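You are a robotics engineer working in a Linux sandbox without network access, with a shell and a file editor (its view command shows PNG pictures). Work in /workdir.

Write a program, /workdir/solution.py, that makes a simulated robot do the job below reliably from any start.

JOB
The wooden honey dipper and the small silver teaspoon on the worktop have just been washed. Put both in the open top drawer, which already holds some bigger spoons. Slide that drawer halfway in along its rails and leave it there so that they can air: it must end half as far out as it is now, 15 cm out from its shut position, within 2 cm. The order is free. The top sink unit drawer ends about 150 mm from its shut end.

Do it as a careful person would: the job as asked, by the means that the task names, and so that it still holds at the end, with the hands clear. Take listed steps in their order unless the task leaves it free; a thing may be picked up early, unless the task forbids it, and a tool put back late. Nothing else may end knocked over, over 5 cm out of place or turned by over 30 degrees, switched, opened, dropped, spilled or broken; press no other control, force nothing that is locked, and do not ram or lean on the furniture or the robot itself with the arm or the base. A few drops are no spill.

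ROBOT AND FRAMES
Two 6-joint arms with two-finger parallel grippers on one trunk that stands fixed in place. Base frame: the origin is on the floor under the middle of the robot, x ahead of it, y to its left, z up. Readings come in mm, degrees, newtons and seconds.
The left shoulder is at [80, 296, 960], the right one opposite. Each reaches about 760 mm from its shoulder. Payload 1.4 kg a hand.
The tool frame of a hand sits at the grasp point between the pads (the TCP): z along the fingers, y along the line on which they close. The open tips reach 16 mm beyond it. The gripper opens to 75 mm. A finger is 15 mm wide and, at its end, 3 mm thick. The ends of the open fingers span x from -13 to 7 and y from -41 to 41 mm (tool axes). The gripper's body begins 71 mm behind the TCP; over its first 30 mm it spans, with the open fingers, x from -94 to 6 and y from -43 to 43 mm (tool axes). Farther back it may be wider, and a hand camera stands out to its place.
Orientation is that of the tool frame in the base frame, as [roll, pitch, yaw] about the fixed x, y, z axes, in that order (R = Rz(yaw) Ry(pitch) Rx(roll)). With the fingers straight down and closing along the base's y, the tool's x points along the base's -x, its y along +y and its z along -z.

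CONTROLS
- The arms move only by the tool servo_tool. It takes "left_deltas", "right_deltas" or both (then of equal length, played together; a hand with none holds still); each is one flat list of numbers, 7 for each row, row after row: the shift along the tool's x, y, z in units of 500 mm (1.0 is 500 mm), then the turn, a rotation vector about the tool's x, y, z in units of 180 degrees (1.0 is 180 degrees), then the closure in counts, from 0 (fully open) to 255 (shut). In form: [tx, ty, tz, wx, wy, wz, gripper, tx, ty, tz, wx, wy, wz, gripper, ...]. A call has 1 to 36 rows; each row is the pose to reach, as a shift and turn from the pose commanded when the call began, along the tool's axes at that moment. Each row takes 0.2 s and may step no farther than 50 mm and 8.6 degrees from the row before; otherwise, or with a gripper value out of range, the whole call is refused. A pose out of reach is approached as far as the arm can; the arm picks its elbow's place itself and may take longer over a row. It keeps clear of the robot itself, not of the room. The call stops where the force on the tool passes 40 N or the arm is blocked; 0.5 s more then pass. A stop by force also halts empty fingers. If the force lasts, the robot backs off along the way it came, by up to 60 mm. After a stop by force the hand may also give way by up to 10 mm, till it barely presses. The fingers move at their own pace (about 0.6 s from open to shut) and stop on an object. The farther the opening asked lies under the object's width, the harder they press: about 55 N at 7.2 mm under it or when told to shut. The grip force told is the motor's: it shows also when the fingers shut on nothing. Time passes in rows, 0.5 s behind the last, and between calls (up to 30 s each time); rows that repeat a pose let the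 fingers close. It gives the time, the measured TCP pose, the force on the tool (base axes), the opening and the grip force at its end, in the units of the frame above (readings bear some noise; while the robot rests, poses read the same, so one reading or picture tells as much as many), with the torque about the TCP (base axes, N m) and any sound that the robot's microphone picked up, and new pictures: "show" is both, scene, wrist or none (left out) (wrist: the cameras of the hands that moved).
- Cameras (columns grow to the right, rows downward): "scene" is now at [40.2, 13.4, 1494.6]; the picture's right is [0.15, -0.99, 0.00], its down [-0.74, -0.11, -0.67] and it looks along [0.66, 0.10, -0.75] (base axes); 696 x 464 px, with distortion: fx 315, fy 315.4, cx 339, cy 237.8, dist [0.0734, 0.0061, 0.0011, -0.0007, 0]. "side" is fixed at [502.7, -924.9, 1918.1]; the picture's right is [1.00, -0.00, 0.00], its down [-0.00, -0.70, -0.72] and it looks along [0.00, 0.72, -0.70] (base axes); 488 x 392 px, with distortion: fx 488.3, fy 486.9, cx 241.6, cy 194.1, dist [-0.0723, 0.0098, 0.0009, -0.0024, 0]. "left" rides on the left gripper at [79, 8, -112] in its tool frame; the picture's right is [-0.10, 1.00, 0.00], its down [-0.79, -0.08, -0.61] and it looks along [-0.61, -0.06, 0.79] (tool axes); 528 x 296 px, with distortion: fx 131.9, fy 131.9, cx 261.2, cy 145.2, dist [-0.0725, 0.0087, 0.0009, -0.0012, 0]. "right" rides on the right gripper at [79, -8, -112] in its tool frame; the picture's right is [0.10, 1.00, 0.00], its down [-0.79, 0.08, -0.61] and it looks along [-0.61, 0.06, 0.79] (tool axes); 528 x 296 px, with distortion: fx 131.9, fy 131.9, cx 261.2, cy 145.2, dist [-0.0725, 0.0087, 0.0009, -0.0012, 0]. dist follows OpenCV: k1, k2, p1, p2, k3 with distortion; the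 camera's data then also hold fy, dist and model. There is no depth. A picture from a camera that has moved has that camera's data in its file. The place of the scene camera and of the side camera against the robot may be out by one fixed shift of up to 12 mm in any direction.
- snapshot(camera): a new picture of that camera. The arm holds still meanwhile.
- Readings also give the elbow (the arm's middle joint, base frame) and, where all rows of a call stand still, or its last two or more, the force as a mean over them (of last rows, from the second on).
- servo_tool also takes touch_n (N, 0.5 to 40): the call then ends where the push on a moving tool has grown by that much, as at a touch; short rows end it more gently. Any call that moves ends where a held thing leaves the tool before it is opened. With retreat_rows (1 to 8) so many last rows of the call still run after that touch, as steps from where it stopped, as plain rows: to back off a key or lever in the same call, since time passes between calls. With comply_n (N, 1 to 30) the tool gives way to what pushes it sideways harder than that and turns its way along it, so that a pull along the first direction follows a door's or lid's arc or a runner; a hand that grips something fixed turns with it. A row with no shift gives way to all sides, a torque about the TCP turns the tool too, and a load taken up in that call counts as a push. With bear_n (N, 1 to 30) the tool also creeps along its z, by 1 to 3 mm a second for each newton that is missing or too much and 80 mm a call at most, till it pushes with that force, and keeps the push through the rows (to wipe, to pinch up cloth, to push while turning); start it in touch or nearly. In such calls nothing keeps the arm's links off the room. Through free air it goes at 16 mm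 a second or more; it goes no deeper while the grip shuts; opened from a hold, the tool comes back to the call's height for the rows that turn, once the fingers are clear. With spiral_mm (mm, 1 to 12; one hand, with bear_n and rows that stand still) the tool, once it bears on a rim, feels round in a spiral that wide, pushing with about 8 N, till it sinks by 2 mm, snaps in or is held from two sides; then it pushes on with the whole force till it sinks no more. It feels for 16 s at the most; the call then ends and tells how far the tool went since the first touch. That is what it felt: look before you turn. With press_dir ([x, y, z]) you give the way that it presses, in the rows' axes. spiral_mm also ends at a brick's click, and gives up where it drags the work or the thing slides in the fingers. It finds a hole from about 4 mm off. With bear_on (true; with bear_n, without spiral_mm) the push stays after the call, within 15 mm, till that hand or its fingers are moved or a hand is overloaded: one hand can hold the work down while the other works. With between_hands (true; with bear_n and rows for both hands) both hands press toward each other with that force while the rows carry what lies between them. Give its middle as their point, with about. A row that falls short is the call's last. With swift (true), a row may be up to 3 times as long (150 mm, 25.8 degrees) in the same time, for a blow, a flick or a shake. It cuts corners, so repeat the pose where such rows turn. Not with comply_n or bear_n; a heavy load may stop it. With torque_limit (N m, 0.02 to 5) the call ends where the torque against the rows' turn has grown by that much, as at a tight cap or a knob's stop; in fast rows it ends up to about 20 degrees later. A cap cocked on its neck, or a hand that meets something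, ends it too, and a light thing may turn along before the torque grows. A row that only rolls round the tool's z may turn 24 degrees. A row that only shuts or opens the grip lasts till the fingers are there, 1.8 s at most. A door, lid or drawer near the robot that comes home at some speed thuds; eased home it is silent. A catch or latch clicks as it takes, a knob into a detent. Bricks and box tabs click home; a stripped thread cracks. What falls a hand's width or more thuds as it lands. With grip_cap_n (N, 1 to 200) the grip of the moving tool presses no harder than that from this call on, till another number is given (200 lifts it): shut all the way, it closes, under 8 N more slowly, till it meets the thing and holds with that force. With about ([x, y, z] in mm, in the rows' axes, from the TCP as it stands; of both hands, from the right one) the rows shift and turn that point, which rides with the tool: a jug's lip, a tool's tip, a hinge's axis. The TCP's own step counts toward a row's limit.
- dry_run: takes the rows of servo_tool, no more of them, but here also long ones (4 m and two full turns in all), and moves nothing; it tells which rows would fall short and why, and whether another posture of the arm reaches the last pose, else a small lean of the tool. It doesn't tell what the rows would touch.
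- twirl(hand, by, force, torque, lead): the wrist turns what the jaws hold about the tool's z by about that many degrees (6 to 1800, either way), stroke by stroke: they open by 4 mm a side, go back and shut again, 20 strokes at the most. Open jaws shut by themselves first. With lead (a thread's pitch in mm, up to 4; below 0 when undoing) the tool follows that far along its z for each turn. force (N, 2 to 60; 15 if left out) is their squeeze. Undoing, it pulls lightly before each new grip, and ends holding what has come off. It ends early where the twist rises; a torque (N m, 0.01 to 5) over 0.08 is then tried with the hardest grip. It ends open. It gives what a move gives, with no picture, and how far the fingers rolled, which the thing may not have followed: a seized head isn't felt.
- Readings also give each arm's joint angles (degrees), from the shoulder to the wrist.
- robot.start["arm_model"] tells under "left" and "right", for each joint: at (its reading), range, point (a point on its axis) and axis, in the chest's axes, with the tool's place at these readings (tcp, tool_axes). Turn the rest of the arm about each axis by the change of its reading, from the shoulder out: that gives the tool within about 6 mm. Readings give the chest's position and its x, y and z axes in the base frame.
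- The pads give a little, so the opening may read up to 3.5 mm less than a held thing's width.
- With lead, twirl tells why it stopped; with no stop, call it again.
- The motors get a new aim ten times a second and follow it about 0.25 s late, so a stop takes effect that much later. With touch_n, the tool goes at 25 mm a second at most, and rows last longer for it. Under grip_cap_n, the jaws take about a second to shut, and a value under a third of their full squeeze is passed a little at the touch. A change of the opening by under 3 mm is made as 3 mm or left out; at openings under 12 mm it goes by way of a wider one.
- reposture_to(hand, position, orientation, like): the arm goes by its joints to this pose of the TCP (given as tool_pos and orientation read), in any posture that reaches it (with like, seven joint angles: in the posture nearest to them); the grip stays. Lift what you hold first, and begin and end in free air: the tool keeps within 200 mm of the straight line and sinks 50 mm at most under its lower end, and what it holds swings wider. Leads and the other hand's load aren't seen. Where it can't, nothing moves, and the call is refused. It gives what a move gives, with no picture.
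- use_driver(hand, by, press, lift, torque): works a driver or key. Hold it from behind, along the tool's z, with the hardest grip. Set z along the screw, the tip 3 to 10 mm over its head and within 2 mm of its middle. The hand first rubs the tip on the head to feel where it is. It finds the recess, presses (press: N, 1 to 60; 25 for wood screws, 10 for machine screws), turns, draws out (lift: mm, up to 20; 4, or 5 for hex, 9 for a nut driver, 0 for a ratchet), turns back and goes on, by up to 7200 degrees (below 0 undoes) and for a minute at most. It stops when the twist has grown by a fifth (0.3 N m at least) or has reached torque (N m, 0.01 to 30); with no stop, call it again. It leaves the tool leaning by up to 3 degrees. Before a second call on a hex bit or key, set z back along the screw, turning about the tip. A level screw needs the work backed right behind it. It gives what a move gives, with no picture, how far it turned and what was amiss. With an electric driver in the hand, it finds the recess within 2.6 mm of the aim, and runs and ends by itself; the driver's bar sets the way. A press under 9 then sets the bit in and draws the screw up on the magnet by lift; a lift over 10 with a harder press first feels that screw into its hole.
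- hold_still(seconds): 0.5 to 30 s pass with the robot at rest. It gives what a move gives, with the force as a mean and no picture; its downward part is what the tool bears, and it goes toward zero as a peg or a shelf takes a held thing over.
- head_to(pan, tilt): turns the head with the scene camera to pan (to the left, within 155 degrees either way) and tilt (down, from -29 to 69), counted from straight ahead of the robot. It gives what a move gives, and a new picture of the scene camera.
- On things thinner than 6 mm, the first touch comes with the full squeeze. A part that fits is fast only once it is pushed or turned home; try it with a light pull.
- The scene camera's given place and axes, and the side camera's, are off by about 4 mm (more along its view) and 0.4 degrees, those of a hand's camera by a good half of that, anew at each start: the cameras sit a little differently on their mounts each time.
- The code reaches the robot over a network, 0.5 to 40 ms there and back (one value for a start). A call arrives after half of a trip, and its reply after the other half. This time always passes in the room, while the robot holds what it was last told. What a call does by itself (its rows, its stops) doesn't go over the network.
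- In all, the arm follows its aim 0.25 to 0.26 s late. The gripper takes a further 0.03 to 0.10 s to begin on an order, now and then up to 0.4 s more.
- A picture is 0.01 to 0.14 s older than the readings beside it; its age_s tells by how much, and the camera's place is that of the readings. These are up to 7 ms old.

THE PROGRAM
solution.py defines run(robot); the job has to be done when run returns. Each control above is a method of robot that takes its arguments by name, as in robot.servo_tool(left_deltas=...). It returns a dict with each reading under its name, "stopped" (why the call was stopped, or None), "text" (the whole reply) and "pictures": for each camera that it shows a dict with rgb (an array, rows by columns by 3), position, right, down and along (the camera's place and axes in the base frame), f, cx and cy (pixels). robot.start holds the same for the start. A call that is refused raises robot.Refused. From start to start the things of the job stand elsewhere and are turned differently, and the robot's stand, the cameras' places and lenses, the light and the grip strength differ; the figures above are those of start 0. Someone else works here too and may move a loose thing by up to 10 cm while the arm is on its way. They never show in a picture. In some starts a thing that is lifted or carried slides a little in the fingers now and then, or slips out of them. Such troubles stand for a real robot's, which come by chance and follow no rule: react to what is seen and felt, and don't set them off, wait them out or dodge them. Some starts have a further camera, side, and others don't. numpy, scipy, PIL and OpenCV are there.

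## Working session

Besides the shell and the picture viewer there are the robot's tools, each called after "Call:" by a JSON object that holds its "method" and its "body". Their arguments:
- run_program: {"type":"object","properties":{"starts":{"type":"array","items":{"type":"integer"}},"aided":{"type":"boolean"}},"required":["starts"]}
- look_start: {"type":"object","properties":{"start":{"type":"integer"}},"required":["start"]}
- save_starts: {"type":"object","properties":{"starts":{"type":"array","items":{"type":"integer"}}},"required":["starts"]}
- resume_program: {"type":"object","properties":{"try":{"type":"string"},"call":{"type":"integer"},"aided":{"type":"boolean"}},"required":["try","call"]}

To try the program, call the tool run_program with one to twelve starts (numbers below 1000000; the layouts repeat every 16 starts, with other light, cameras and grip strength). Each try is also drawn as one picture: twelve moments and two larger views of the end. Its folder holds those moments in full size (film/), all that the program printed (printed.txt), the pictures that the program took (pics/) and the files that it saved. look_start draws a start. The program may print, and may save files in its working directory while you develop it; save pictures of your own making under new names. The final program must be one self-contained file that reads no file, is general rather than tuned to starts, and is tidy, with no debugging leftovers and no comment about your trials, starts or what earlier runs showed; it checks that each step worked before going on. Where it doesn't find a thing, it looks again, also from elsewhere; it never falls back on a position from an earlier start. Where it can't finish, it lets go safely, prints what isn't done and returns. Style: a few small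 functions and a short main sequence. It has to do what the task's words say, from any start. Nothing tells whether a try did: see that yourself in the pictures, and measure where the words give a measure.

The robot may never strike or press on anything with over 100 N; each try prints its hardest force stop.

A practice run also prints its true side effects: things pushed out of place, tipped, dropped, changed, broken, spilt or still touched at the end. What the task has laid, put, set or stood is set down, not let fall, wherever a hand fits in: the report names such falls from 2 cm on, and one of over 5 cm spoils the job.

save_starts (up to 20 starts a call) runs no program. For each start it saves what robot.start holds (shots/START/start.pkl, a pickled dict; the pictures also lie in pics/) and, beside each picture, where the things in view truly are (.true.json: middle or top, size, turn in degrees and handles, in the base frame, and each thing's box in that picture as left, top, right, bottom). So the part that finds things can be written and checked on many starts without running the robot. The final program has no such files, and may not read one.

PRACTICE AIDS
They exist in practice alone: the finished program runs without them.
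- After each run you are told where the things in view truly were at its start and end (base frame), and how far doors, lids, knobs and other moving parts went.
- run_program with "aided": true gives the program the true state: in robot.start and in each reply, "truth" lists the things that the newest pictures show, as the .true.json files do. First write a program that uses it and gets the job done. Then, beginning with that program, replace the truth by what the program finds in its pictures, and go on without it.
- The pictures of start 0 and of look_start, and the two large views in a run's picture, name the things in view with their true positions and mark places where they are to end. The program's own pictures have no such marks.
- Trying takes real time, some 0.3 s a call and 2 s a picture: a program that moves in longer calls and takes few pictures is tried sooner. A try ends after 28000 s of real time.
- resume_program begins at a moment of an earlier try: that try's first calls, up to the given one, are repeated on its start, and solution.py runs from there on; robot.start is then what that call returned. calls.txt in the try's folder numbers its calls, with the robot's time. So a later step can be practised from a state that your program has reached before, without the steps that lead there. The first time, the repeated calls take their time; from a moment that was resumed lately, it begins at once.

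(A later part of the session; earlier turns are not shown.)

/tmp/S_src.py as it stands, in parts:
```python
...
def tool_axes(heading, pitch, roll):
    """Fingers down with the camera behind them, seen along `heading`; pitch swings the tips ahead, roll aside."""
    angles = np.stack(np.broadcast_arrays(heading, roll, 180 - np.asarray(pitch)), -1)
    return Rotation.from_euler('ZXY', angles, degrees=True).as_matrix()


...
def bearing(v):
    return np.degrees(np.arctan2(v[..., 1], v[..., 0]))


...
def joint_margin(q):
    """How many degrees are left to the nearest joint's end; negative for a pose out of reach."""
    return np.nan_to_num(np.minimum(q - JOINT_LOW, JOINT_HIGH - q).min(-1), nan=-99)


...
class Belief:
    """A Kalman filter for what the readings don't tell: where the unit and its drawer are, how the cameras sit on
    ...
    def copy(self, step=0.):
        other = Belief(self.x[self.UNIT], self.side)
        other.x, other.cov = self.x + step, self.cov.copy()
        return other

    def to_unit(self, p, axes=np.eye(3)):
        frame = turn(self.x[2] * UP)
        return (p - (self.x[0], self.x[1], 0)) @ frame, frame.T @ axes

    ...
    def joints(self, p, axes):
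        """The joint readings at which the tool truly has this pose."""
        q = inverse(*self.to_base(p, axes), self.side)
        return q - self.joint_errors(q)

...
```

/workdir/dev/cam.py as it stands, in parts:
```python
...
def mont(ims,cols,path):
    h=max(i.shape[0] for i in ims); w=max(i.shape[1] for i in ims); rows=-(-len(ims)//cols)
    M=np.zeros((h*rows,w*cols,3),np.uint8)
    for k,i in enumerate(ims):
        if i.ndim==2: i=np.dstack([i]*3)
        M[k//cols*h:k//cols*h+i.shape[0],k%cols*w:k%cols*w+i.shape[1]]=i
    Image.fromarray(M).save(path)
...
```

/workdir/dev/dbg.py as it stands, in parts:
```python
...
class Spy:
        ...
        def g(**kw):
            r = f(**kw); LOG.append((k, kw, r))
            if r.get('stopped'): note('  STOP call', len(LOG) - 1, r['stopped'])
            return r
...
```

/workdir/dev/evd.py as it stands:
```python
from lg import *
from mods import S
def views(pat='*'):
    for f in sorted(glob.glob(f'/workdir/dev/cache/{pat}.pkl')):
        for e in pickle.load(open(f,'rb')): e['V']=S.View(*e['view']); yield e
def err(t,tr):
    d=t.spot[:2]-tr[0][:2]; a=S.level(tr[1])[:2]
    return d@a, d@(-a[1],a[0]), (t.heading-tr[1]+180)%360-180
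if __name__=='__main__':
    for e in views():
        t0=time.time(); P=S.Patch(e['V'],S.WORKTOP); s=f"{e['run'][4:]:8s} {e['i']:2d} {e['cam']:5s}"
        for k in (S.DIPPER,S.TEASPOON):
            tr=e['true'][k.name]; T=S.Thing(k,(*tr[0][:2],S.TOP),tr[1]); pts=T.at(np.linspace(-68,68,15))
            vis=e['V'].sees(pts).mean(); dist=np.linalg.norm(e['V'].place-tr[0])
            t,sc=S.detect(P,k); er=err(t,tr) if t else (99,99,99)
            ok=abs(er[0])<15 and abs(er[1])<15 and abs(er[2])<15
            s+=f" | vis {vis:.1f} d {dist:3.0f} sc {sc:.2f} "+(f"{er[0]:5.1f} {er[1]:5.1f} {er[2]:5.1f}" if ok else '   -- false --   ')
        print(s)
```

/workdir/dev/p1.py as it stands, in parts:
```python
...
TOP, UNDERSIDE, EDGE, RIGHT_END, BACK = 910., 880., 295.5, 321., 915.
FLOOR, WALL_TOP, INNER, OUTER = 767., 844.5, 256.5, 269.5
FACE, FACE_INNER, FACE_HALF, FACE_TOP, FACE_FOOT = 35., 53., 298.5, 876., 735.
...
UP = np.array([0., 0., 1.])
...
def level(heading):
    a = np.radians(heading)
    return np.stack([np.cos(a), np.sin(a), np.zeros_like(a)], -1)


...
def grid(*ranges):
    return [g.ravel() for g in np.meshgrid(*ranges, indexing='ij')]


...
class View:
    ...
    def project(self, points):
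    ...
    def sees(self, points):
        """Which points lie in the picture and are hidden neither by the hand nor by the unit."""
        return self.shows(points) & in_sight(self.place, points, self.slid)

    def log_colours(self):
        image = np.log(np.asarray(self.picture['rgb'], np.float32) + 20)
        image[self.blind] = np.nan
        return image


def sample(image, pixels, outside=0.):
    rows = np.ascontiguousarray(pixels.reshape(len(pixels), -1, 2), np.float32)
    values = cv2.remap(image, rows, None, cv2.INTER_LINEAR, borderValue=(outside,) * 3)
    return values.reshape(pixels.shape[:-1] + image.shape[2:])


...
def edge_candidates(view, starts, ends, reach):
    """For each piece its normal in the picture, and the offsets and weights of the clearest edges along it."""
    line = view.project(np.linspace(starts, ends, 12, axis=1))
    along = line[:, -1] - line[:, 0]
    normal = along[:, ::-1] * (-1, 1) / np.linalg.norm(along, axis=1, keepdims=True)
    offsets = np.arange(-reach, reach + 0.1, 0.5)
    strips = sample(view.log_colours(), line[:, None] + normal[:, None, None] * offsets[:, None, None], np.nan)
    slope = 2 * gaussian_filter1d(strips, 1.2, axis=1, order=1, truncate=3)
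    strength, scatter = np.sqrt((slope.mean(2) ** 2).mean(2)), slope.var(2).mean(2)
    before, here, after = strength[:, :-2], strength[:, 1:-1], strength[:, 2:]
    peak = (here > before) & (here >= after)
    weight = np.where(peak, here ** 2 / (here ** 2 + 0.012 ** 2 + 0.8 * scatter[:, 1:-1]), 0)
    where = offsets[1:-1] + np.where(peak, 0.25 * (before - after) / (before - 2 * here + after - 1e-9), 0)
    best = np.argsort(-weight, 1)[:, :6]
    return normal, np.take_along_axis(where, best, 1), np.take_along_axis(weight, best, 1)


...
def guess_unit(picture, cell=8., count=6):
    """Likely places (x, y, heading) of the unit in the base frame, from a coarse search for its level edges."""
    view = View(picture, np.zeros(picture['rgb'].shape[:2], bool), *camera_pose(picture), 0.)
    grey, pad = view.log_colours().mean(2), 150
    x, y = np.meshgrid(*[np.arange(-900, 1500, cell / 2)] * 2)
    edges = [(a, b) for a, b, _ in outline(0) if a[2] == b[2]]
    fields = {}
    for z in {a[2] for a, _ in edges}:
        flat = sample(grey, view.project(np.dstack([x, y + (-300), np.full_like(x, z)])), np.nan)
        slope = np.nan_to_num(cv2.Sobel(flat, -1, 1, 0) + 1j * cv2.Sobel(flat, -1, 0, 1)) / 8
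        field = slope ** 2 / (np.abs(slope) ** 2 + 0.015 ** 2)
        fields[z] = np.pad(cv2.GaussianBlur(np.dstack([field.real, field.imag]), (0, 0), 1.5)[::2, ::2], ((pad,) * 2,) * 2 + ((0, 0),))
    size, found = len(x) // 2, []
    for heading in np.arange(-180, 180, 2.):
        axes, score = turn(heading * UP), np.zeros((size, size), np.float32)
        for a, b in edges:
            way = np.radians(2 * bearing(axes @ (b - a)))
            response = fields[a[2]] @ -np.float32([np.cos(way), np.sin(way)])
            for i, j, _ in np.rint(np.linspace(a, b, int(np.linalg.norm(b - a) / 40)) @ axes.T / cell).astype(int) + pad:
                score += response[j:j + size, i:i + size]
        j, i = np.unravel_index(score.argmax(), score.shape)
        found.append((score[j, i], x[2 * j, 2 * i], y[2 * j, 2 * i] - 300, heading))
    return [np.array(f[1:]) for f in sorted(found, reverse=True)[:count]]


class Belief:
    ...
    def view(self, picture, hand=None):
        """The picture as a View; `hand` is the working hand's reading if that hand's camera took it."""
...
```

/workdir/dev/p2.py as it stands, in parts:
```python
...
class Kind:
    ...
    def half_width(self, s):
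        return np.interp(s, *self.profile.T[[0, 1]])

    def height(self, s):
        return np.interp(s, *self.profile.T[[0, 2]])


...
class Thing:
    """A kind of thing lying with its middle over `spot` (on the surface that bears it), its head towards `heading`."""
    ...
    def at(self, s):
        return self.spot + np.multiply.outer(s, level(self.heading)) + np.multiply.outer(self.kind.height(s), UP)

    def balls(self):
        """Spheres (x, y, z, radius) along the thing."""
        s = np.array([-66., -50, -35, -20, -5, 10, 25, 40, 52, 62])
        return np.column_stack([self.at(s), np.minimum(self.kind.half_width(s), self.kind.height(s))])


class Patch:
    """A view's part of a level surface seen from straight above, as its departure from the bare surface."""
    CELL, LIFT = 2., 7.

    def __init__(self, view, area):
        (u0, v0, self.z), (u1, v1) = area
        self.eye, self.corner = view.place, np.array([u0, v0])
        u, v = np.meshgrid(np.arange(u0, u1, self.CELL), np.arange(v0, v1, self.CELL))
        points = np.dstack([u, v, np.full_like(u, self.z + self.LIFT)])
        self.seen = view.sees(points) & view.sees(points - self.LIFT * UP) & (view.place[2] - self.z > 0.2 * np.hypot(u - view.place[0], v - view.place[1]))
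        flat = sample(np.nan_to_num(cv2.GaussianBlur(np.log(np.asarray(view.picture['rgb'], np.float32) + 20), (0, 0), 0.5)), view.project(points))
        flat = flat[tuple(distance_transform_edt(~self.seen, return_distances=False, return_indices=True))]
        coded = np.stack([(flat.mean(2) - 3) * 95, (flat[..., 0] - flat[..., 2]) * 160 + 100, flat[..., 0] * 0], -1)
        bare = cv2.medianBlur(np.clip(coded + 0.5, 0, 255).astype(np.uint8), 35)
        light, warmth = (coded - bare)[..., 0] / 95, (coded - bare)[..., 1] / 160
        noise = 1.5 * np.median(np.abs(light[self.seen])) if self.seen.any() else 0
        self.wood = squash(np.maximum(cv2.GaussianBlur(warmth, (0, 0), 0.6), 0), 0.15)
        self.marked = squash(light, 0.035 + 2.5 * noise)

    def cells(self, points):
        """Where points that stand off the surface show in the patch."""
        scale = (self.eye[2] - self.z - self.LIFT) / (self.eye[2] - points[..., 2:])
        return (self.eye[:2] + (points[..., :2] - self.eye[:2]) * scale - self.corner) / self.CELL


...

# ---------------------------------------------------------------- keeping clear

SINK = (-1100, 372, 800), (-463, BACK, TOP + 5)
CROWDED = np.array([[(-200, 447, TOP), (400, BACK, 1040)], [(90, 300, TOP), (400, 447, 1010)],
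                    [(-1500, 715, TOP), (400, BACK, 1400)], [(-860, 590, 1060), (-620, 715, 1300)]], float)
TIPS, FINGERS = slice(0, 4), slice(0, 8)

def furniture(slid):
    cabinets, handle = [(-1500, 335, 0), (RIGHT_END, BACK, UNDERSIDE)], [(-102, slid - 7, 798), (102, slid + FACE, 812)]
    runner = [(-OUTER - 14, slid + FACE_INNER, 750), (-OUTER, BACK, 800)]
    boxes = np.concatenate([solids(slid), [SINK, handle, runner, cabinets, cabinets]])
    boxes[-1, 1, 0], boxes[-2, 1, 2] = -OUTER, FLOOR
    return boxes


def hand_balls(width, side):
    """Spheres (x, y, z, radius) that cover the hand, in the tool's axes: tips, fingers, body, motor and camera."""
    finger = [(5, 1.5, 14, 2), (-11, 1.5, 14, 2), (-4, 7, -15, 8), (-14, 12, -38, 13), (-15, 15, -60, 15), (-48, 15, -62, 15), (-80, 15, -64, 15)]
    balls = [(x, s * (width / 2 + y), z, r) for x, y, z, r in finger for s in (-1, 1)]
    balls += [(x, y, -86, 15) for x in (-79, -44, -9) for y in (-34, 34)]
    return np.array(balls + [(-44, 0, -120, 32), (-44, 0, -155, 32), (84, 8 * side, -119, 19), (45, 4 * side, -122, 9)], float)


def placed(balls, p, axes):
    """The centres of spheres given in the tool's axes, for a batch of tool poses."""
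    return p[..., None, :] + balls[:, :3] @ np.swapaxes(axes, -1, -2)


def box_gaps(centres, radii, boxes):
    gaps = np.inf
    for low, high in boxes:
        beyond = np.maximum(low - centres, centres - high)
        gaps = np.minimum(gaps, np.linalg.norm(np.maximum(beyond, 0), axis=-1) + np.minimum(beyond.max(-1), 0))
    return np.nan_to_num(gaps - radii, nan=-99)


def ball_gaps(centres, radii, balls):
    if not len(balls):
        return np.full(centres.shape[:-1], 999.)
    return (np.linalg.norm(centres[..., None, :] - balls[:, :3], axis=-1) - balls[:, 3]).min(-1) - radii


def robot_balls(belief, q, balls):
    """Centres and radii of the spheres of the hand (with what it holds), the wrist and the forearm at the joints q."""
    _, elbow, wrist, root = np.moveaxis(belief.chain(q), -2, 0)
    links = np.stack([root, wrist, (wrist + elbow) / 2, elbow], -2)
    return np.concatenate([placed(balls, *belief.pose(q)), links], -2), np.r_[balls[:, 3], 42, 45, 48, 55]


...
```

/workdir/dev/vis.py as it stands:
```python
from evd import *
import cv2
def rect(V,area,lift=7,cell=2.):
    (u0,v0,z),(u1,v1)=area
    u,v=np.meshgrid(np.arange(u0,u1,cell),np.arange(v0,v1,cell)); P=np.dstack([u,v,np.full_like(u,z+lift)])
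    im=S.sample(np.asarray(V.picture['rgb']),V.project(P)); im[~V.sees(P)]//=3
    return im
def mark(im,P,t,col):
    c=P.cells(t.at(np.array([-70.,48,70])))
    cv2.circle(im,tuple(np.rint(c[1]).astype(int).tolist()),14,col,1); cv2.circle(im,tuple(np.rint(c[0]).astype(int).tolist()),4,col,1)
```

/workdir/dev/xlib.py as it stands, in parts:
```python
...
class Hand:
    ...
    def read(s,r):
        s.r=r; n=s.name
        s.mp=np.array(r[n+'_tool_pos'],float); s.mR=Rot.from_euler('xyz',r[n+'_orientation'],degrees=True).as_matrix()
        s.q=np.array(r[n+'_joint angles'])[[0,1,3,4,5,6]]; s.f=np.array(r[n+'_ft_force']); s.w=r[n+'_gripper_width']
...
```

View /workdir/view/a.png

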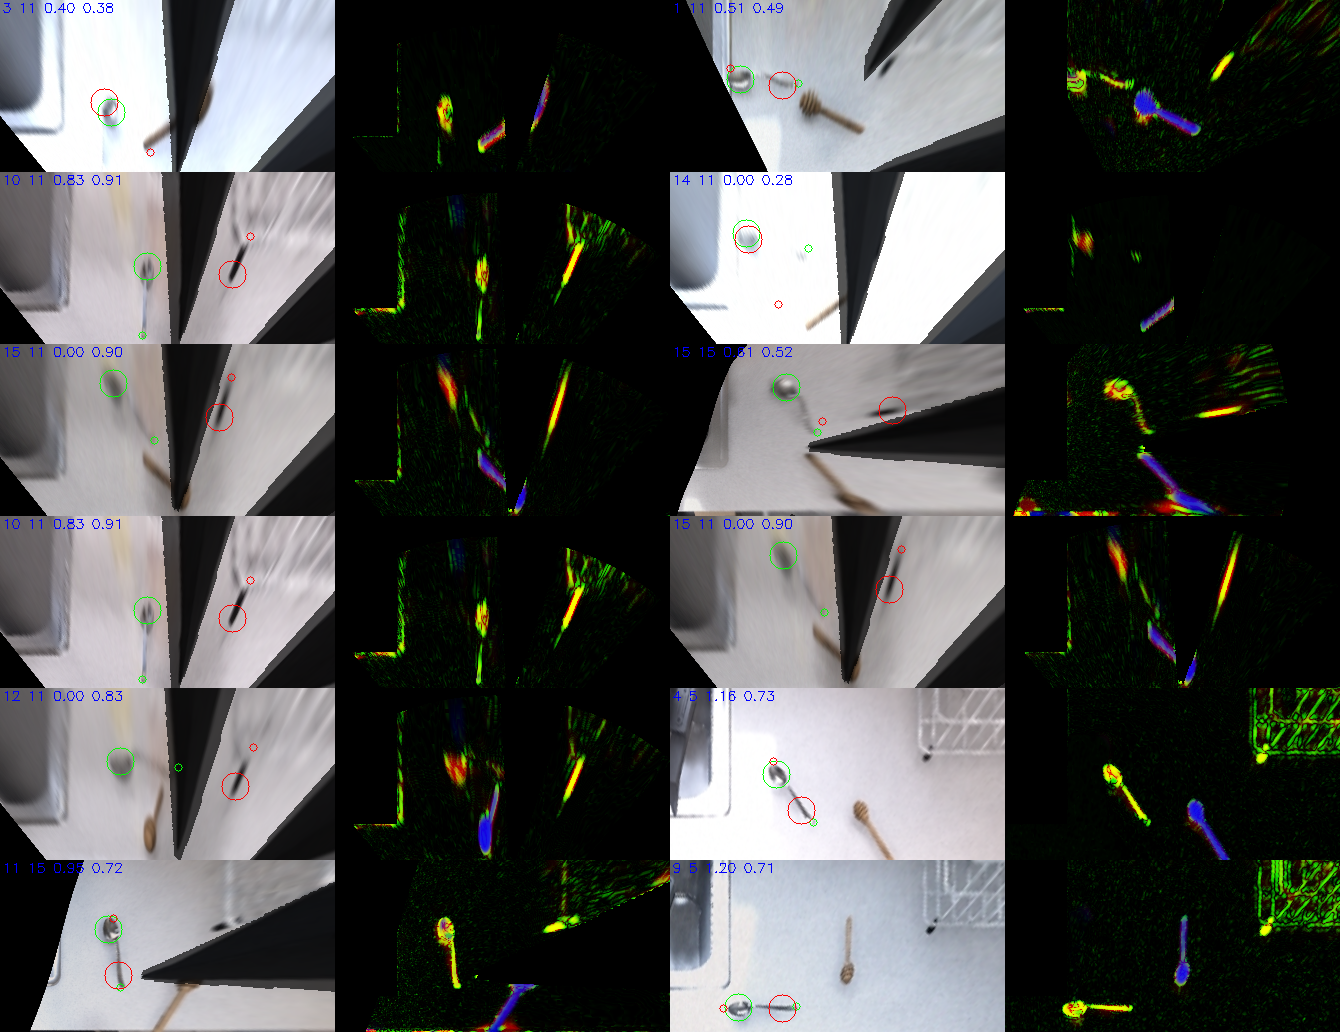

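```bash
cd /workdir/dev; python3 - <<'E'
s=open('p2.py').read()
a=s.index('class Patch:'); b=s.index('# ---------------------------------------------------------------- keeping clear')
new='''WORKTOP = (-580., EDGE + 1, TOP), (90., 640.)
DRAWER = (-INNER + 2, FACE_INNER + 2, FLOOR), (INNER - 2, 400.)
SINK = (-1100, 372, 800), (-463, BACK, TOP + 5)


class Patch:
    """What a view shows of a level area, seen from straight above: maps of wood, of bold marks and of thin marks."""
    CELL, LIFT = 2., 7.

    def __init__(self, view, area):
        (u0, v0, self.z), (u1, v1) = area
        self.eye, self.corner = view.place, np.array([u0, v0])
        u, v = np.meshgrid(np.arange(u0, u1, self.CELL), np.arange(v0, v1, self.CELL))
        points = np.dstack([u, v, np.full_like(u, self.z + self.LIFT)])
        steep = self.eye[2] - self.z > 0.4 * np.hypot(u - self.eye[0], v - self.eye[1])
        self.seen = view.sees(points) & view.sees(points - self.LIFT * UP) & steep & (box_gaps(points, 7, [SINK]) > 0)
        flat = sample(cv2.GaussianBlur(log_colours(view.picture), (0, 0), 0.5), view.project(points))
        flat = flat[tuple(distance_transform_edt(~self.seen, return_distances=False, return_indices=True))]
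        light = flat.mean(2)
        fine = relief(light, 9)
        noise = np.median(np.abs(fine[self.seen])) if self.seen.any() else 0
        bold = cv2.morphologyEx(squash(relief(light, 35), 0.2), cv2.MORPH_CLOSE, cv2.getStructuringElement(cv2.MORPH_ELLIPSE, (5, 5)))
        self.wood = squash(np.maximum(cv2.GaussianBlur(relief(flat[..., 0] - flat[..., 2], 35), (0, 0), 0.6), 0), 0.15) * self.seen
        self.bold, self.thin = bold * self.seen, squash(fine, 0.02 + 3.75 * noise) * self.seen

    def signals(self, kind):
        """The maps in which the kind's head and its handle stand out."""
        return (self.wood, self.wood) if kind.wooden else (self.bold * (1 - self.wood), self.thin * (1 - self.wood))

    def cells(self, points):
        """Where points that stand off the surface show in the patch."""
        scale = (self.eye[2] - self.z - self.LIFT) / (self.eye[2] - points[..., 2:])
        return (self.eye[:2] + (points[..., :2] - self.eye[:2]) * scale - self.corner) / self.CELL


def relief(image, size):
    """How far each cell departs from the median of those round it."""
    coded = (image - np.median(image)) * 100 + 150
    return (coded - cv2.medianBlur(np.clip(coded + 0.5, 0, 255).astype(np.uint8), size)) / 100


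def squash(x, half):
    return (x ** 2 / (x ** 2 + half ** 2)).astype(np.float32)


def stencil(kind):
    """Points (along, across, height) of the head, the ring round it, the handle and the ground beside and behind it."""
    def rows(s, shares, beyond=0):
        return [np.column_stack([s, k * (kind.half_width(s) + beyond), kind.height(s)]) for k in shares]
    head, handle = np.linspace(kind.neck + 5, 66, 7), np.linspace(-67, kind.neck - 8, 16)
    ring = [(s, t, 10) for s, t in ((78, 0), (77, 8), (77, -8), (kind.neck - 4, 11), (kind.neck - 4, -11))]
    behind = [(s, t, 2) for s in (-78, -86) for t in (-3, 0, 3)]
    return [np.concatenate(part) for part in (rows(head, (-.8, -.4, 0, .4, .8)), rows(head, (-1, 1), 8) + [ring],
                                              rows(handle, (-.5, 0, .5)), rows(handle, (-1, 1), 8) + [behind])]


def likeness(patch, kind, poses):
    """How clearly both the head and the handle stand out at each pose (u, v, heading)."""
    along = level(poses[:, 2])[:, None]
    origin = np.column_stack([poses[:, :2], np.full(len(poses), patch.z)])[:, None]
    means = []
    for part, signal, unseen in zip(stencil(kind), np.repeat(patch.signals(kind), 2, 0), (0.25, 0.3, 0.15, 0.2)):
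        points = origin + part[:, :1] * along + part[:, 1:2] * np.cross(UP, along) + part[:, 2:] * UP
        means.append(sample(np.where(patch.seen, signal, np.float32(unseen)), patch.cells(points), unseen).mean(1))
    head, handle = means[0] - means[1], means[2] - means[3]
    return np.minimum(head, handle) + 0.5 * np.maximum(head, handle)


def matches(patch, kind, count=16):
    """The places in the patch that look like the kind, as (likeness, Thing), the likest first."""
    signal, found = patch.signals(kind)[0], []
    blobs = cv2.GaussianBlur(signal, (0, 0), 3.5) - cv2.GaussianBlur(signal, (0, 0), 10)
    rows, columns = np.nonzero((blobs == cv2.dilate(blobs, np.ones((9, 9)))) & (blobs > 0.03))
    for k in np.argsort(-blobs[rows, columns])[:count]:
        head = np.r_[patch.corner + patch.CELL * np.array([columns[k], rows[k]]), 0.]
        for shifts, turns in (((-5, 0, 5), np.arange(0, 360, 4)), (np.arange(-6, 7, 2),) * 2, (np.arange(-1.5, 2, .75),) * 2):
            heads = head + np.column_stack(grid(shifts, shifts, turns))
            poses = heads - 48 * level(heads[:, 2])
            score = likeness(patch, kind, poses)
            head, (u, v, heading) = heads[score.argmax()], poses[score.argmax()]
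        found.append((score.max(), Thing(kind, (u, v, patch.z), heading)))
    return sorted(found, key=lambda match: -match[0])


class Floor:
    """How much bare floor the drawer has round each place, from several patches of it."""

    def __init__(self, patches):
        seen = sum(patch.seen for patch in patches)
        marks = sum(np.maximum(cv2.GaussianBlur(patch.thin, (0, 0), 1), patch.wood) * patch.seen for patch in patches)
        self.corner, self.taken = patches[0].corner, (marks > 0.4 * seen) | (seen == 0)
        self.distance = Patch.CELL * distance_transform_edt(~self.taken).astype(np.float32)

    def room(self, points):
        return sample(self.distance, (points[..., :2] - self.corner) / Patch.CELL)


'''
s=s[:a]+new+s[b:]
s=s.replace("SINK = (-1100, 372, 800), (-463, BACK, TOP + 5)\nCROWDED","CROWDED")
open('p2.py','w').write(s)
s=open('p1.py').read()
s=s.replace('''
    def log_colours(self):
        image = np.log(np.asarray(self.picture['rgb'], np.float32) + 20)
        image[self.blind] = np.nan
        return image

''','''

def log_colours(picture):
    return np.log(np.asarray(picture['rgb'], np.float32) + 20)

''')
s=s.replace("    strips = sample(view.log_colours(), line","    image = np.where(view.blind[..., None], np.float32('nan'), log_colours(view.picture))\n    strips = sample(image, line")
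s=s.replace("view.log_colours().mean(2), 150","log_colours(picture).mean(2), 150")
open('p1.py','w').write(s)
E
cat > evd2.py <<'E'
from vis import *
def evaluate(E,kind):
    R=[]
    for e in E:
        tr=e['true'][kind.name]; T=S.Thing(kind,(*tr[0][:2],S.TOP),tr[1]); P=e['P']
        vis=S.sample(P.seen.astype(np.float32),P.cells(T.at(np.linspace(-66,66,15)))[None]).mean()
        good=(0,(0,0,0)); bad=(0,None); far=0
        for sc,t in S.matches(P,kind):
            er=err(t,tr)
            if abs(er[0])<20 and abs(er[1])<16 and abs(er[2])<15:
                if sc>good[0]: good=(sc,er)
            else:
                if sc>bad[0]: bad=(sc,t)
                if np.hypot(*er[:2])>60: far=max(far,sc)
        R.append((e['cam']=='scene',vis,good[0],bad[0],*good[1],far)); e['bad']=bad[1]; e['R']=R[-1]
    R=np.array(R,float)
    for nm,m in (('scene',R[:,0]==1),('wrist',R[:,0]==0)):
        v=m&(R[:,1]>.9)
        print(kind.name,nm,v.sum(),'true pct',np.percentile(R[v,2],[0,5,20,50]).round(2).tolist(),'far false',np.percentile(R[m,7],[50,80,95,100]).round(2).tolist(),'wrong',int((R[v,2]<=R[v,3]).sum()),'minmargin',(R[v,2]-R[v,3]).min().round(2),'err',np.abs(R[v,4:7]).mean(0),np.abs(R[v,4:7]).max(0))
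    return R
if __name__=='__main__':
    E=list(views())
    for e in E: e['P']=S.Patch(e['V'],S.WORKTOP)
    for k in (S.DIPPER,S.TEASPOON): evaluate(E,k)
    ims=[]
    for run in sorted({e['run'] for e in E}):
        Ps=[S.Patch(e['V'],S.DRAWER) for e in E if e['run']==run and e['i']<=9]
        F=S.Floor(Ps); im=rect([e for e in E if e['run']==run and e['i']==9][0]['V'],S.DRAWER)
        im[F.taken]=im[F.taken]//2+np.uint8([120,0,0]); ims.append(im[::-1])
    mont(ims,4,'/workdir/view/a.png')
E
time python3 evd2.py
```

```text
honey dipper scene 16 true pct [0.91, 0.99, 1.07, 1.14] far false [0.06, 0.14, 0.25, 0.27] wrong 0 minmargin 0.2 err [1.8 1.9 0.4] [4.  3.4 0.8]
honey dipper wrist 32 true pct [0.41, 0.56, 0.82, 1.01] far false [0.06, 0.16, 0.22, 0.33] wrong 0 minmargin 0.05 err [2.6 2.5 0.6] [9.8 6.4 1.8]
teaspoon scene 16 true pct [0.79, 0.81, 0.85, 1.0] far false [0.57, 0.65, 0.66, 0.66] wrong 0 minmargin 0.18 err [2.5 2.6 0.8] [5.5 4.6 2. ]
teaspoon wrist 35 true pct [0.5, 0.64, 0.77, 0.87] far false [0.29, 0.49, 0.57, 0.69] wrong 0 minmargin 0.02 err [3.3 3.1 0.9] [8.8 7.6 4. ]
real	0m27.111s
user	0m26.640s
sys	0m0.501s
```

View /workdir/view/a.png

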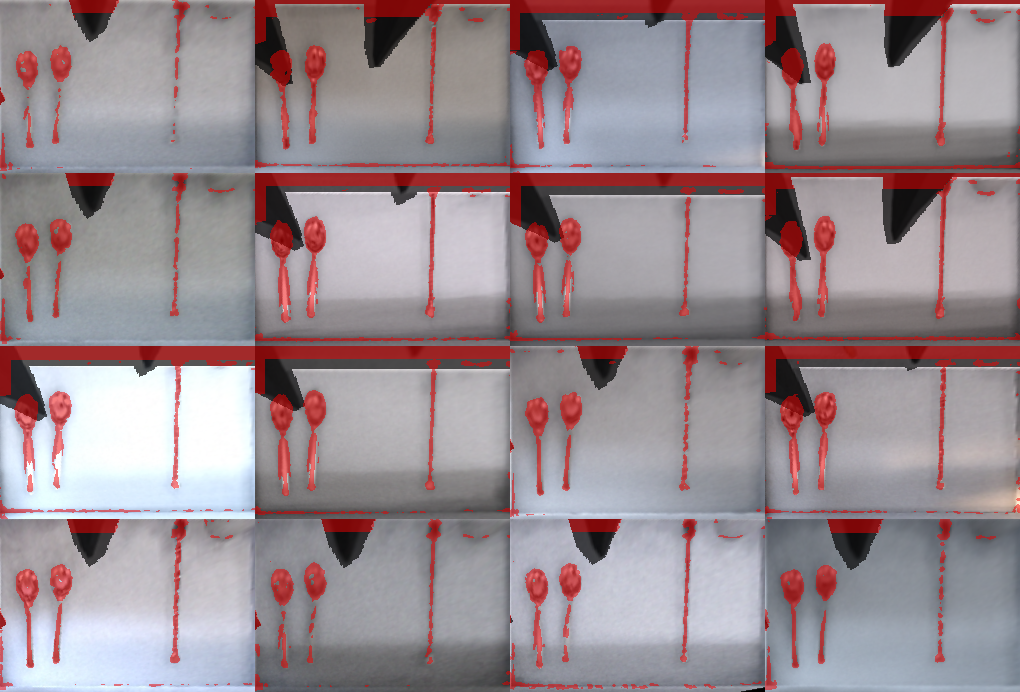

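```bash
cd /workdir/dev; python3 - <<'E'
s=open('p2.py').read()
s=s.replace('''    """Points (along, across, height) of the head, the ring round it, the handle and the ground beside and behind it."""''','''    """Points (along, across, height) of the head, the ring round it, the handle, its sides and the ground farther off."""''')
s=s.replace('''rows(handle, (-.5, 0, .5)), rows(handle, (-1, 1), 8) + [behind])]''','''rows(handle, (-.5, 0, .5)), rows(handle, (-1, 1), 8) + [behind],
                                              rows(np.linspace(-90, 90, 19), (-1.5, -1, 1, 1.5), 18))]''')
s=s.replace('''    means = []
    for part, signal, unseen in zip(stencil(kind), np.repeat(patch.signals(kind), 2, 0), (0.25, 0.3, 0.15, 0.2)):''','''    means, (bold, thin) = [], patch.signals(kind)
    for part, signal, unseen in zip(stencil(kind), (bold, bold, thin, thin, thin), (0.25, 0.3, 0.15, 0.2, 0.1)):''')
s=s.replace("+ 0.5 * np.maximum(head, handle)\n","+ 0.5 * np.maximum(head, handle) - means[4]\n")
open('p2.py','w').write(s)
E
python3 evd2.py
cat > p3.py <<'E'


# ---------------------------------------------------------------- choosing where to grip and where to lay down

PINCH = np.array([-2., 0., 8.])
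GRIP_OPENING, RELEASE_OPENING, HOVER = 36., 22., 45.


def lowest(balls, axes):
    """How far the spheres, given in the tool's axes, reach below the TCP."""
    return (balls[:, 3] - placed(balls, np.zeros(3), axes)[..., 2]).max(-1)


def raised(belief, p, height):
    """The TCP lifted by that height and drawn back a little towards the shoulder, where the arm has more reach."""
    back = belief.to_unit(np.array([60., 300. * belief.side, 0.]))[0] - p
    return p + height * (UP + 0.25 * level(bearing(back)))


def strain(belief, p, axes):
    """A cost for bringing the tool down to these poses; infinite where the arm can't."""
    margin = np.minimum(joint_margin(belief.joints(p, axes)), joint_margin(belief.joints(raised(belief, p, HOVER), axes)))
    return np.where(margin > 0, np.maximum(10 - margin, 0) ** 2 / 8, np.inf)


def tightness(gaps, least, ample):
    return np.where(gaps > least, 10 * (np.maximum(ample - gaps, 0) / (ample - least)) ** 2, np.inf)


class Grip:
    """The hand on a thing: at the place s along it, with the head ahead of the fingers (way 1) or behind them (-1).
    The hand's heading differs from the thing's by `skew`, which the fingers take out as they close."""

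    def __init__(self, kind, s, way, skew, pitch, roll):
        self.kind, self.s, self.way, self.skew, self.pitch, self.roll = kind, s, way, skew, pitch, roll

    def pose(self, thing):
        """The tool's pose in which its shut tips are just down on the surface under the thing."""
        axes = tool_axes(thing.heading + 90 * (1 - self.way) + self.skew, self.pitch, self.roll)
        p = thing.at(self.s) - axes @ PINCH
        p[..., 2] = thing.spot[2] + lowest(hand_balls(4, 1)[TIPS], axes)
        return p, axes

    def load(self):
        """The held thing's spheres in the tool's axes."""
        thing = Thing(self.kind, (0, 0, 0), 0.)
        p, axes = Grip(self.kind, self.s, self.way, 0., self.pitch, 0.).pose(thing)
        return np.column_stack([(thing.balls()[:, :3] - p) @ axes, thing.balls()[:, 3]])


def grips(belief, thing, others, floor):
    """The grips that the arm can take on the thing, as (cost, Grip), the best first; `others` are spheres to avoid."""
    k, way, skew, pitch, roll = grid(range(len(thing.kind.grips)), (-1, 1), np.arange(-30., 31, 10), np.arange(-30., 46, 5), np.arange(-20., 21, 5))
    s, cost = np.array(thing.kind.grips, float)[k].T
    p, axes = Grip(thing.kind, s, way, skew, pitch, roll).pose(thing)
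    cost = cost + strain(belief, p, axes) + (skew / 10) ** 2 + (pitch / 25) ** 2 + (roll / 6) ** 2
    fits = np.nonzero(np.isfinite(cost))[0]
    centres, radii = robot_balls(belief, belief.joints(p[fits], axes[fits]), hand_balls(GRIP_OPENING, belief.side))
    cost[fits] += cramp(belief, centres, radii, floor) + tightness(ball_gaps(centres, radii, others).min(-1), -6, 10)
    return [(cost[i], Grip(thing.kind, s[i], way[i], skew[i], pitch[i], roll[i])) for i in np.argsort(cost) if np.isfinite(cost[i])]


def cramp(belief, centres, radii, floor):
    """A cost for how near the arm's spheres come to the room while the tips are down on the worktop or in the drawer."""
    boxes = furniture(0.)
    cost = tightness(box_gaps(centres[:, FINGERS], radii[FINGERS], boxes[1:4]).min(-1), 6, 30)
    cost += tightness(box_gaps(centres[:, BODY], radii[BODY], boxes).min(-1), 4, 25)
    cost += np.maximum(10 - box_gaps(centres, radii, CROWDED).min(-1), 0) / 3
    low = centres[..., 2] - radii < FLOOR + 24
    return cost + np.where(low, np.maximum(12 + radii - floor.room(centres), 0), 0).max(-1) / 2


def berths(floor):
    """Places (u, v, heading) in the drawer's open part where a thing has room, and their costs."""
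    u, v, heading = grid(np.arange(-230., 231, 10), np.arange(80., 271, 10), np.arange(0., 360, 15))
    line = np.column_stack([u, v, u * 0])[:, None] + np.linspace(-62, 62, 9)[:, None] * level(heading)[:, None]
    room = np.minimum(floor.room(line), np.minimum(line[..., 1] - FACE_INNER, EDGE - line[..., 1]) - 4).min(1)
    cost = tightness(room, 19, 38)
    return np.column_stack([u, v, heading, cost])[np.isfinite(cost)]


def plan_laying(belief, grip, places, z, floor):
    """The best way to lay the gripped thing on one of the places at height z: (cost, tool pose, the Thing as laid)."""
    k, tilt, roll = grid(range(len(places)), (-7., 0., 7.), np.arange(-45., 46, 7.5))
    u, v, heading, cost = places[k].T
    axes, load = tool_axes(heading + 90 * (1 - grip.way), grip.pitch + tilt, roll), grip.load()
    p = np.column_stack([u, v, z + lowest(np.r_[load, hand_balls(6, 1)[TIPS]], axes)])
    p[:, :2] -= (axes @ load[[0, -1], :3].mean(0))[:, :2]
    cost = cost + strain(belief, p, axes) + (tilt / 5) ** 2 + (roll / 18) ** 2 + 2 * (1 - np.abs(np.sin(np.radians(heading))))
    fits = np.argsort(cost)[:min(np.isfinite(cost).sum(), 2500)]
    if not len(fits):
        return np.inf, None, None
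    cost = cost[fits] + cramp(belief, *robot_balls(belief, belief.joints(p[fits], axes[fits]), hand_balls(RELEASE_OPENING, belief.side)), floor)
    i = fits[cost.argmin()]
    return cost.min(), (p[i], axes[i]), Thing(grip.kind, (u[i], v[i], z), heading[i])


def plan_move(belief, thing, others, floor, places, z):
    """The grip that serves best both to take the thing and to lay it on one of the places, with its cost."""
    best, tried = (np.inf, None), set()
    for cost, grip in grips(belief, thing, others, floor):
        if cost >= best[0] or len(tried) == 24:
            break
        if (grip.s, grip.way, grip.pitch) not in tried:
            tried.add((grip.s, grip.way, grip.pitch))
            cost += plan_laying(belief, grip, places, z, floor)[0]
            best = min(best, (cost, grip), key=lambda option: option[0])
    return best
E
sed -i 's/^TIPS, FINGERS = slice(0, 4), slice(0, 8)/TIPS, FINGERS, BODY = slice(0, 4), slice(0, 8), slice(8, None)/' p2.py
cat > tpl.py <<'E'
from vis import *
def setup(run):
    E=list(views(run)); b=S.Belief(np.zeros(3)); b.x=E[-1]['x'].copy()
    F=S.Floor([S.Patch(e['V'],S.DRAWER) for e in E if e['i']<=9])
    T={k:S.Thing(k,(*E[0]['true'][k.name][0][:2],S.TOP),E[0]['true'][k.name][1]) for k in (S.DIPPER,S.TEASPOON)}
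    return E,b,F,T
RUNS=sorted({f.split('/')[-1][:-4] for f in glob.glob('/workdir/dev/cache/00[56]*.pkl')},key=lambda r:int(r[9:]))
if __name__=='__main__':
  for run in RUNS:
    E,b,F,T=setup(run); pl=S.berths(F)
    for k,o in ((S.DIPPER,S.TEASPOON),(S.TEASPOON,S.DIPPER)):
        t0=time.time(); G=S.grips(b,T[k],T[o].balls(),F); c,g=S.plan_move(b,T[k],T[o].balls(),F,pl,S.FLOOR)
        s=f"{run[9:]:2s} {k.name[:5]} n={len(pl)} g0={G[0][0] if G else 99:.1f} c={c:.1f} "
        if g:
            c2,pose,t=S.plan_laying(b,g,pl,S.FLOOR,F)
            s+=f"s {g.s:.0f} way {g.way} skew {g.skew:.0f} pitch {g.pitch:.0f} roll {g.roll:.0f} q {b.joints(*g.pose(T[k])).round().astype(int)} | {c2:.1f} {t.spot[:2]} {t.heading:.0f} roll {np.degrees(np.arcsin(pose[1][2,1])):.0f} q {b.joints(*pose).round().astype(int)}"
        print(s,f'{time.time()-t0:.1f}s')
E
python3 tpl.py
```

```text
honey dipper scene 16 true pct [0.91, 0.97, 1.05, 1.14] far false [0.06, 0.11, 0.24, 0.27] wrong 0 minmargin 0.21 err [1.7 1.9 0.4] [4.  3.4 0.8]
honey dipper wrist 32 true pct [0.38, 0.56, 0.8, 0.98] far false [0.04, 0.12, 0.2, 0.33] wrong 0 minmargin 0.08 err [2.6 2.4 0.5] [9.8 6.5 1.5]
teaspoon scene 16 true pct [0.76, 0.77, 0.82, 0.96] far false [0.39, 0.43, 0.46, 0.48] wrong 0 minmargin 0.29 err [2.4 2.5 0.8] [5.5 4.6 2. ]
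teaspoon wrist 35 true pct [0.43, 0.57, 0.73, 0.82] far false [0.23, 0.38, 0.5, 0.63] wrong 0 minmargin 0.06 err [3.4 3.2 1. ] [10.3  7.6  4. ]
0  honey n=4516 g0=2.0 c=4.9 s 10 way -1 skew 0 pitch 40 roll 0 q [ 19  46  58  34  76 -17] | 2.3 [-60. 190.] 225 roll -22 q [36 78 34 20 99 42] 4.0s
0  teasp n=4516 g0=0.7 c=5.1 s -5 way 1 skew 0 pitch 0 roll -5 q [ 2 34 73 65 91 97] | 4.4 [-90. 160.] 270 roll 30 q [ 41  77  33  36  88 -93] 14.5s
1  honey n=4396 g0=4.3 c=7.6 s 10 way -1 skew 10 pitch 40 roll 5 q [  5  53  45  49  64 -41] | 3.4 [-50. 160.] 135 roll 30 q [ 36  78  35  19  73 -55] 3.7s
1  teasp n=4396 g0=2.0 c=5.6 s -5 way -1 skew 0 pitch 35 roll 0 q [ -9  48  52  54  64 -41] | 3.6 [-70. 200.] 240 roll -30 q [ 34  79  32  23 100  57] 5.3s
2  honey n=4238 g0=5.1 c=10.7 s 10 way -1 skew 10 pitch 45 roll 5 q [ 13  55  43  38  70 -24] | 5.5 [-60. 190.] 225 roll -30 q [33 76 38 17 90 48] 2.5s
2  teasp n=4238 g0=2.0 c=5.7 s -5 way 1 skew 0 pitch 35 roll 0 q [  1  46  56  44  77 -15] | 3.7 [-70. 200.] 60 roll -30 q [34 77 35 22 99 59] 4.9s
3  honey n=3956 g0=2.4 c=3.0 s 10 way 1 skew 0 pitch 40 roll 0 q [  5  28  88  21  78 -13] | 0.4 [-50. 170.] 300 roll 7 q [ 30  74  34  48  50 -73] 3.5s
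3  teasp n=3956 g0=0.0 c=0.8 s -5 way 1 skew 0 pitch 5 roll 0 q [-3 29 80 63 89 23] | 0.8 [-80. 180.] 75 roll -15 q [30 68 45 48 84 60] 3.0s
4  honey n=3362 g0=7.4 c=8.7 s 10 way 1 skew 10 pitch -5 roll -15 q [  9  50  48  66  89 100] | 0.7 [-60. 190.] 270 roll 15 q [ 41  73  36  55  95 -91] 6.7s
4  teasp n=3362 g0=2.0 c=2.7 s -5 way -1 skew -10 pitch -10 roll 5 q [  6  36  70  65 101 -97] | 0.7 [-70. 190.] 90 roll 15 q [ 41  69  46  49 101 -91] 2.5s
5  honey n=3700 g0=1.0 c=5.1 s 10 way -1 skew 0 pitch 40 roll 0 q [ 18  33  78  35 115  39] | 2.6 [-60. 190.] 225 roll -22 q [35 78 34 21 96 43] 7.0s
5  teasp n=3700 g0=2.7 c=6.3 s -5 way -1 skew 0 pitch 40 roll 0 q [-2 56 41 41 91  5] | 3.6 [-60. 190.] 225 roll -30 q [33 77 38 14 90 46] 1.5s
6  honey n=4138 g0=3.2 c=7.5 s 10 way 1 skew 0 pitch 40 roll -5 q [ 20  53  46  47 112  35] | 4.2 [-80. 200.] 60 roll -30 q [ 34  77  39  18 104  54] 3.9s
6  teasp n=4138 g0=4.2 c=9.9 s -5 way -1 skew -10 pitch 35 roll -10 q [  3  44  58  61 123  77] | 4.2 [-80. 200.] 240 roll -30 q [33 78 36 23 99 54] 13.0s
7  honey n=3802 g0=19.3 c=25.1 s 10 way -1 skew -20 pitch 45 roll -20 q [ 17  60  38  36 104  38] | 5.8 [-60. 150.] 135 roll 30 q [ 38  77  36  23  78 -57] 1.1s
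7  teasp n=3802 g0=1.0 c=6.1 s -5 way 1 skew 0 pitch 30 roll 0 q [  5  35  72  47  79 -24] | 4.6 [-60. 160.] 300 roll 38 q [ 37  78  35  23  77 -72] 6.5s
8  honey n=3372 g0=0.0 c=0.3 s 10 way -1 skew 0 pitch 5 roll 0 q [-60   7 110  61  87 -35] | 0.3 [-50. 190.] 240 roll -0 q [-13  37 102  39  94  46] 1.7s
8  teasp n=3372 g0=0.7 c=0.7 s -5 way -1 skew 0 pitch 0 roll 5 q [-78  21  93  63  90 -97] | 0.0 [ 40. 170.] 270 roll -0 q [-12  56  69  57  90  77] 1.2s
9  honey n=4372 g0=14.9 c=20.5 s 10 way -1 skew -10 pitch 45 roll -15 q [ 12  59  38  38 111  41] | 5.6 [-70. 150.] 120 roll 30 q [ 34  77  36  26  63 -72] 1.9s
9  teasp n=4372 g0=0.4 c=6.0 s -5 way -1 skew 0 pitch 30 roll 0 q [  4  24  89  41  73 -34] | 4.6 [-60. 170.] 120 roll 38 q [ 37  78  37  20  75 -73] 9.3s
10 honey n=3220 g0=4.7 c=6.8 s 10 way -1 skew -10 pitch 45 roll 0 q [ 12  44  64  35 114  27] | 2.1 [  0. 160.] 120 roll 22 q [ 29  79  33  36  51 -75] 1.4s
10 teasp n=3220 g0=1.0 c=2.0 s -5 way 1 skew 0 pitch 25 roll 0 q [  6  39  65  59 107  41] | 1.0 [-50. 200.] 60 roll -15 q [32 73 37 43 97 46] 2.3s
11 honey n=3424 g0=0.0 c=0.2 s 10 way 1 skew 0 pitch 5 roll 0 q [-53  14 101  62  90  10] | 0.2 [ 40. 170.] 75 roll -0 q [-11  57  65  57  93  65] 1.6s
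11 teasp n=3424 g0=0.0 c=0.2 s -5 way 1 skew 0 pitch 5 roll 0 q [-80  20  94  64  91  27] | 0.1 [ 40. 190.] 90 roll 0 q [-12  55  68  57  94  79] 1.5s
12 honey n=3554 g0=1.0 c=2.2 s 10 way -1 skew 0 pitch 30 roll 0 q [ 11  35  72  52 111  37] | 0.8 [-50. 190.] 225 roll -7 q [ 35  71  40  42 102  31] 2.9s
12 teasp n=3554 g0=2.6 c=3.3 s -5 way -1 skew 0 pitch 40 roll 0 q [-10  48  53  51  63 -42] | 0.7 [-50. 200.] 225 roll 0 q [ 37  71  43  34 113  27] 1.8s
13 honey n=3234 g0=1.4 c=2.0 s 10 way -1 skew 0 pitch 30 roll 0 q [-41   5 113  29  98   9] | 0.6 [ 10. 200.] 225 roll 0 q [ -6  31 114   7 108  29] 1.8s
13 teasp n=3234 g0=0.0 c=0.0 s -5 way 1 skew 0 pitch 0 roll 0 q [-88  13 102  62  90 -31] | 0.0 [-80. 180.] 90 roll 0 q [-17  30 115  32  90  67] 1.0s
14 honey n=3426 g0=1.0 c=1.5 s 10 way 1 skew 0 pitch 25 roll 0 q [  7  38  67  48  84 -12] | 0.5 [-70. 190.] 60 roll -7 q [ 34  72  36  47 102  45] 2.0s
14 teasp n=3426 g0=1.4 c=2.1 s -5 way -1 skew 0 pitch 30 roll 0 q [-18  46  53  63  62 -62] | 0.7 [-60. 200.] 225 roll 0 q [ 35  73  35  45 105  29] 2.4s
15 honey n=3526 g0=4.0 c=4.7 s 10 way -1 skew 10 pitch -10 roll -10 q [ 1 41 64 65 80 95] | 0.8 [-70. 170.] 285 roll -15 q [29 73 36 56 79 89] 2.9s
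15 teasp n=3526 g0=5.3 c=6.9 s -5 way 1 skew -10 pitch 40 roll -10 q [ -1  52  46  63 126  75] | 0.6 [-30. 200.] 45 roll 0 q [ 38  74  36  36 113  31] 1.5s
```

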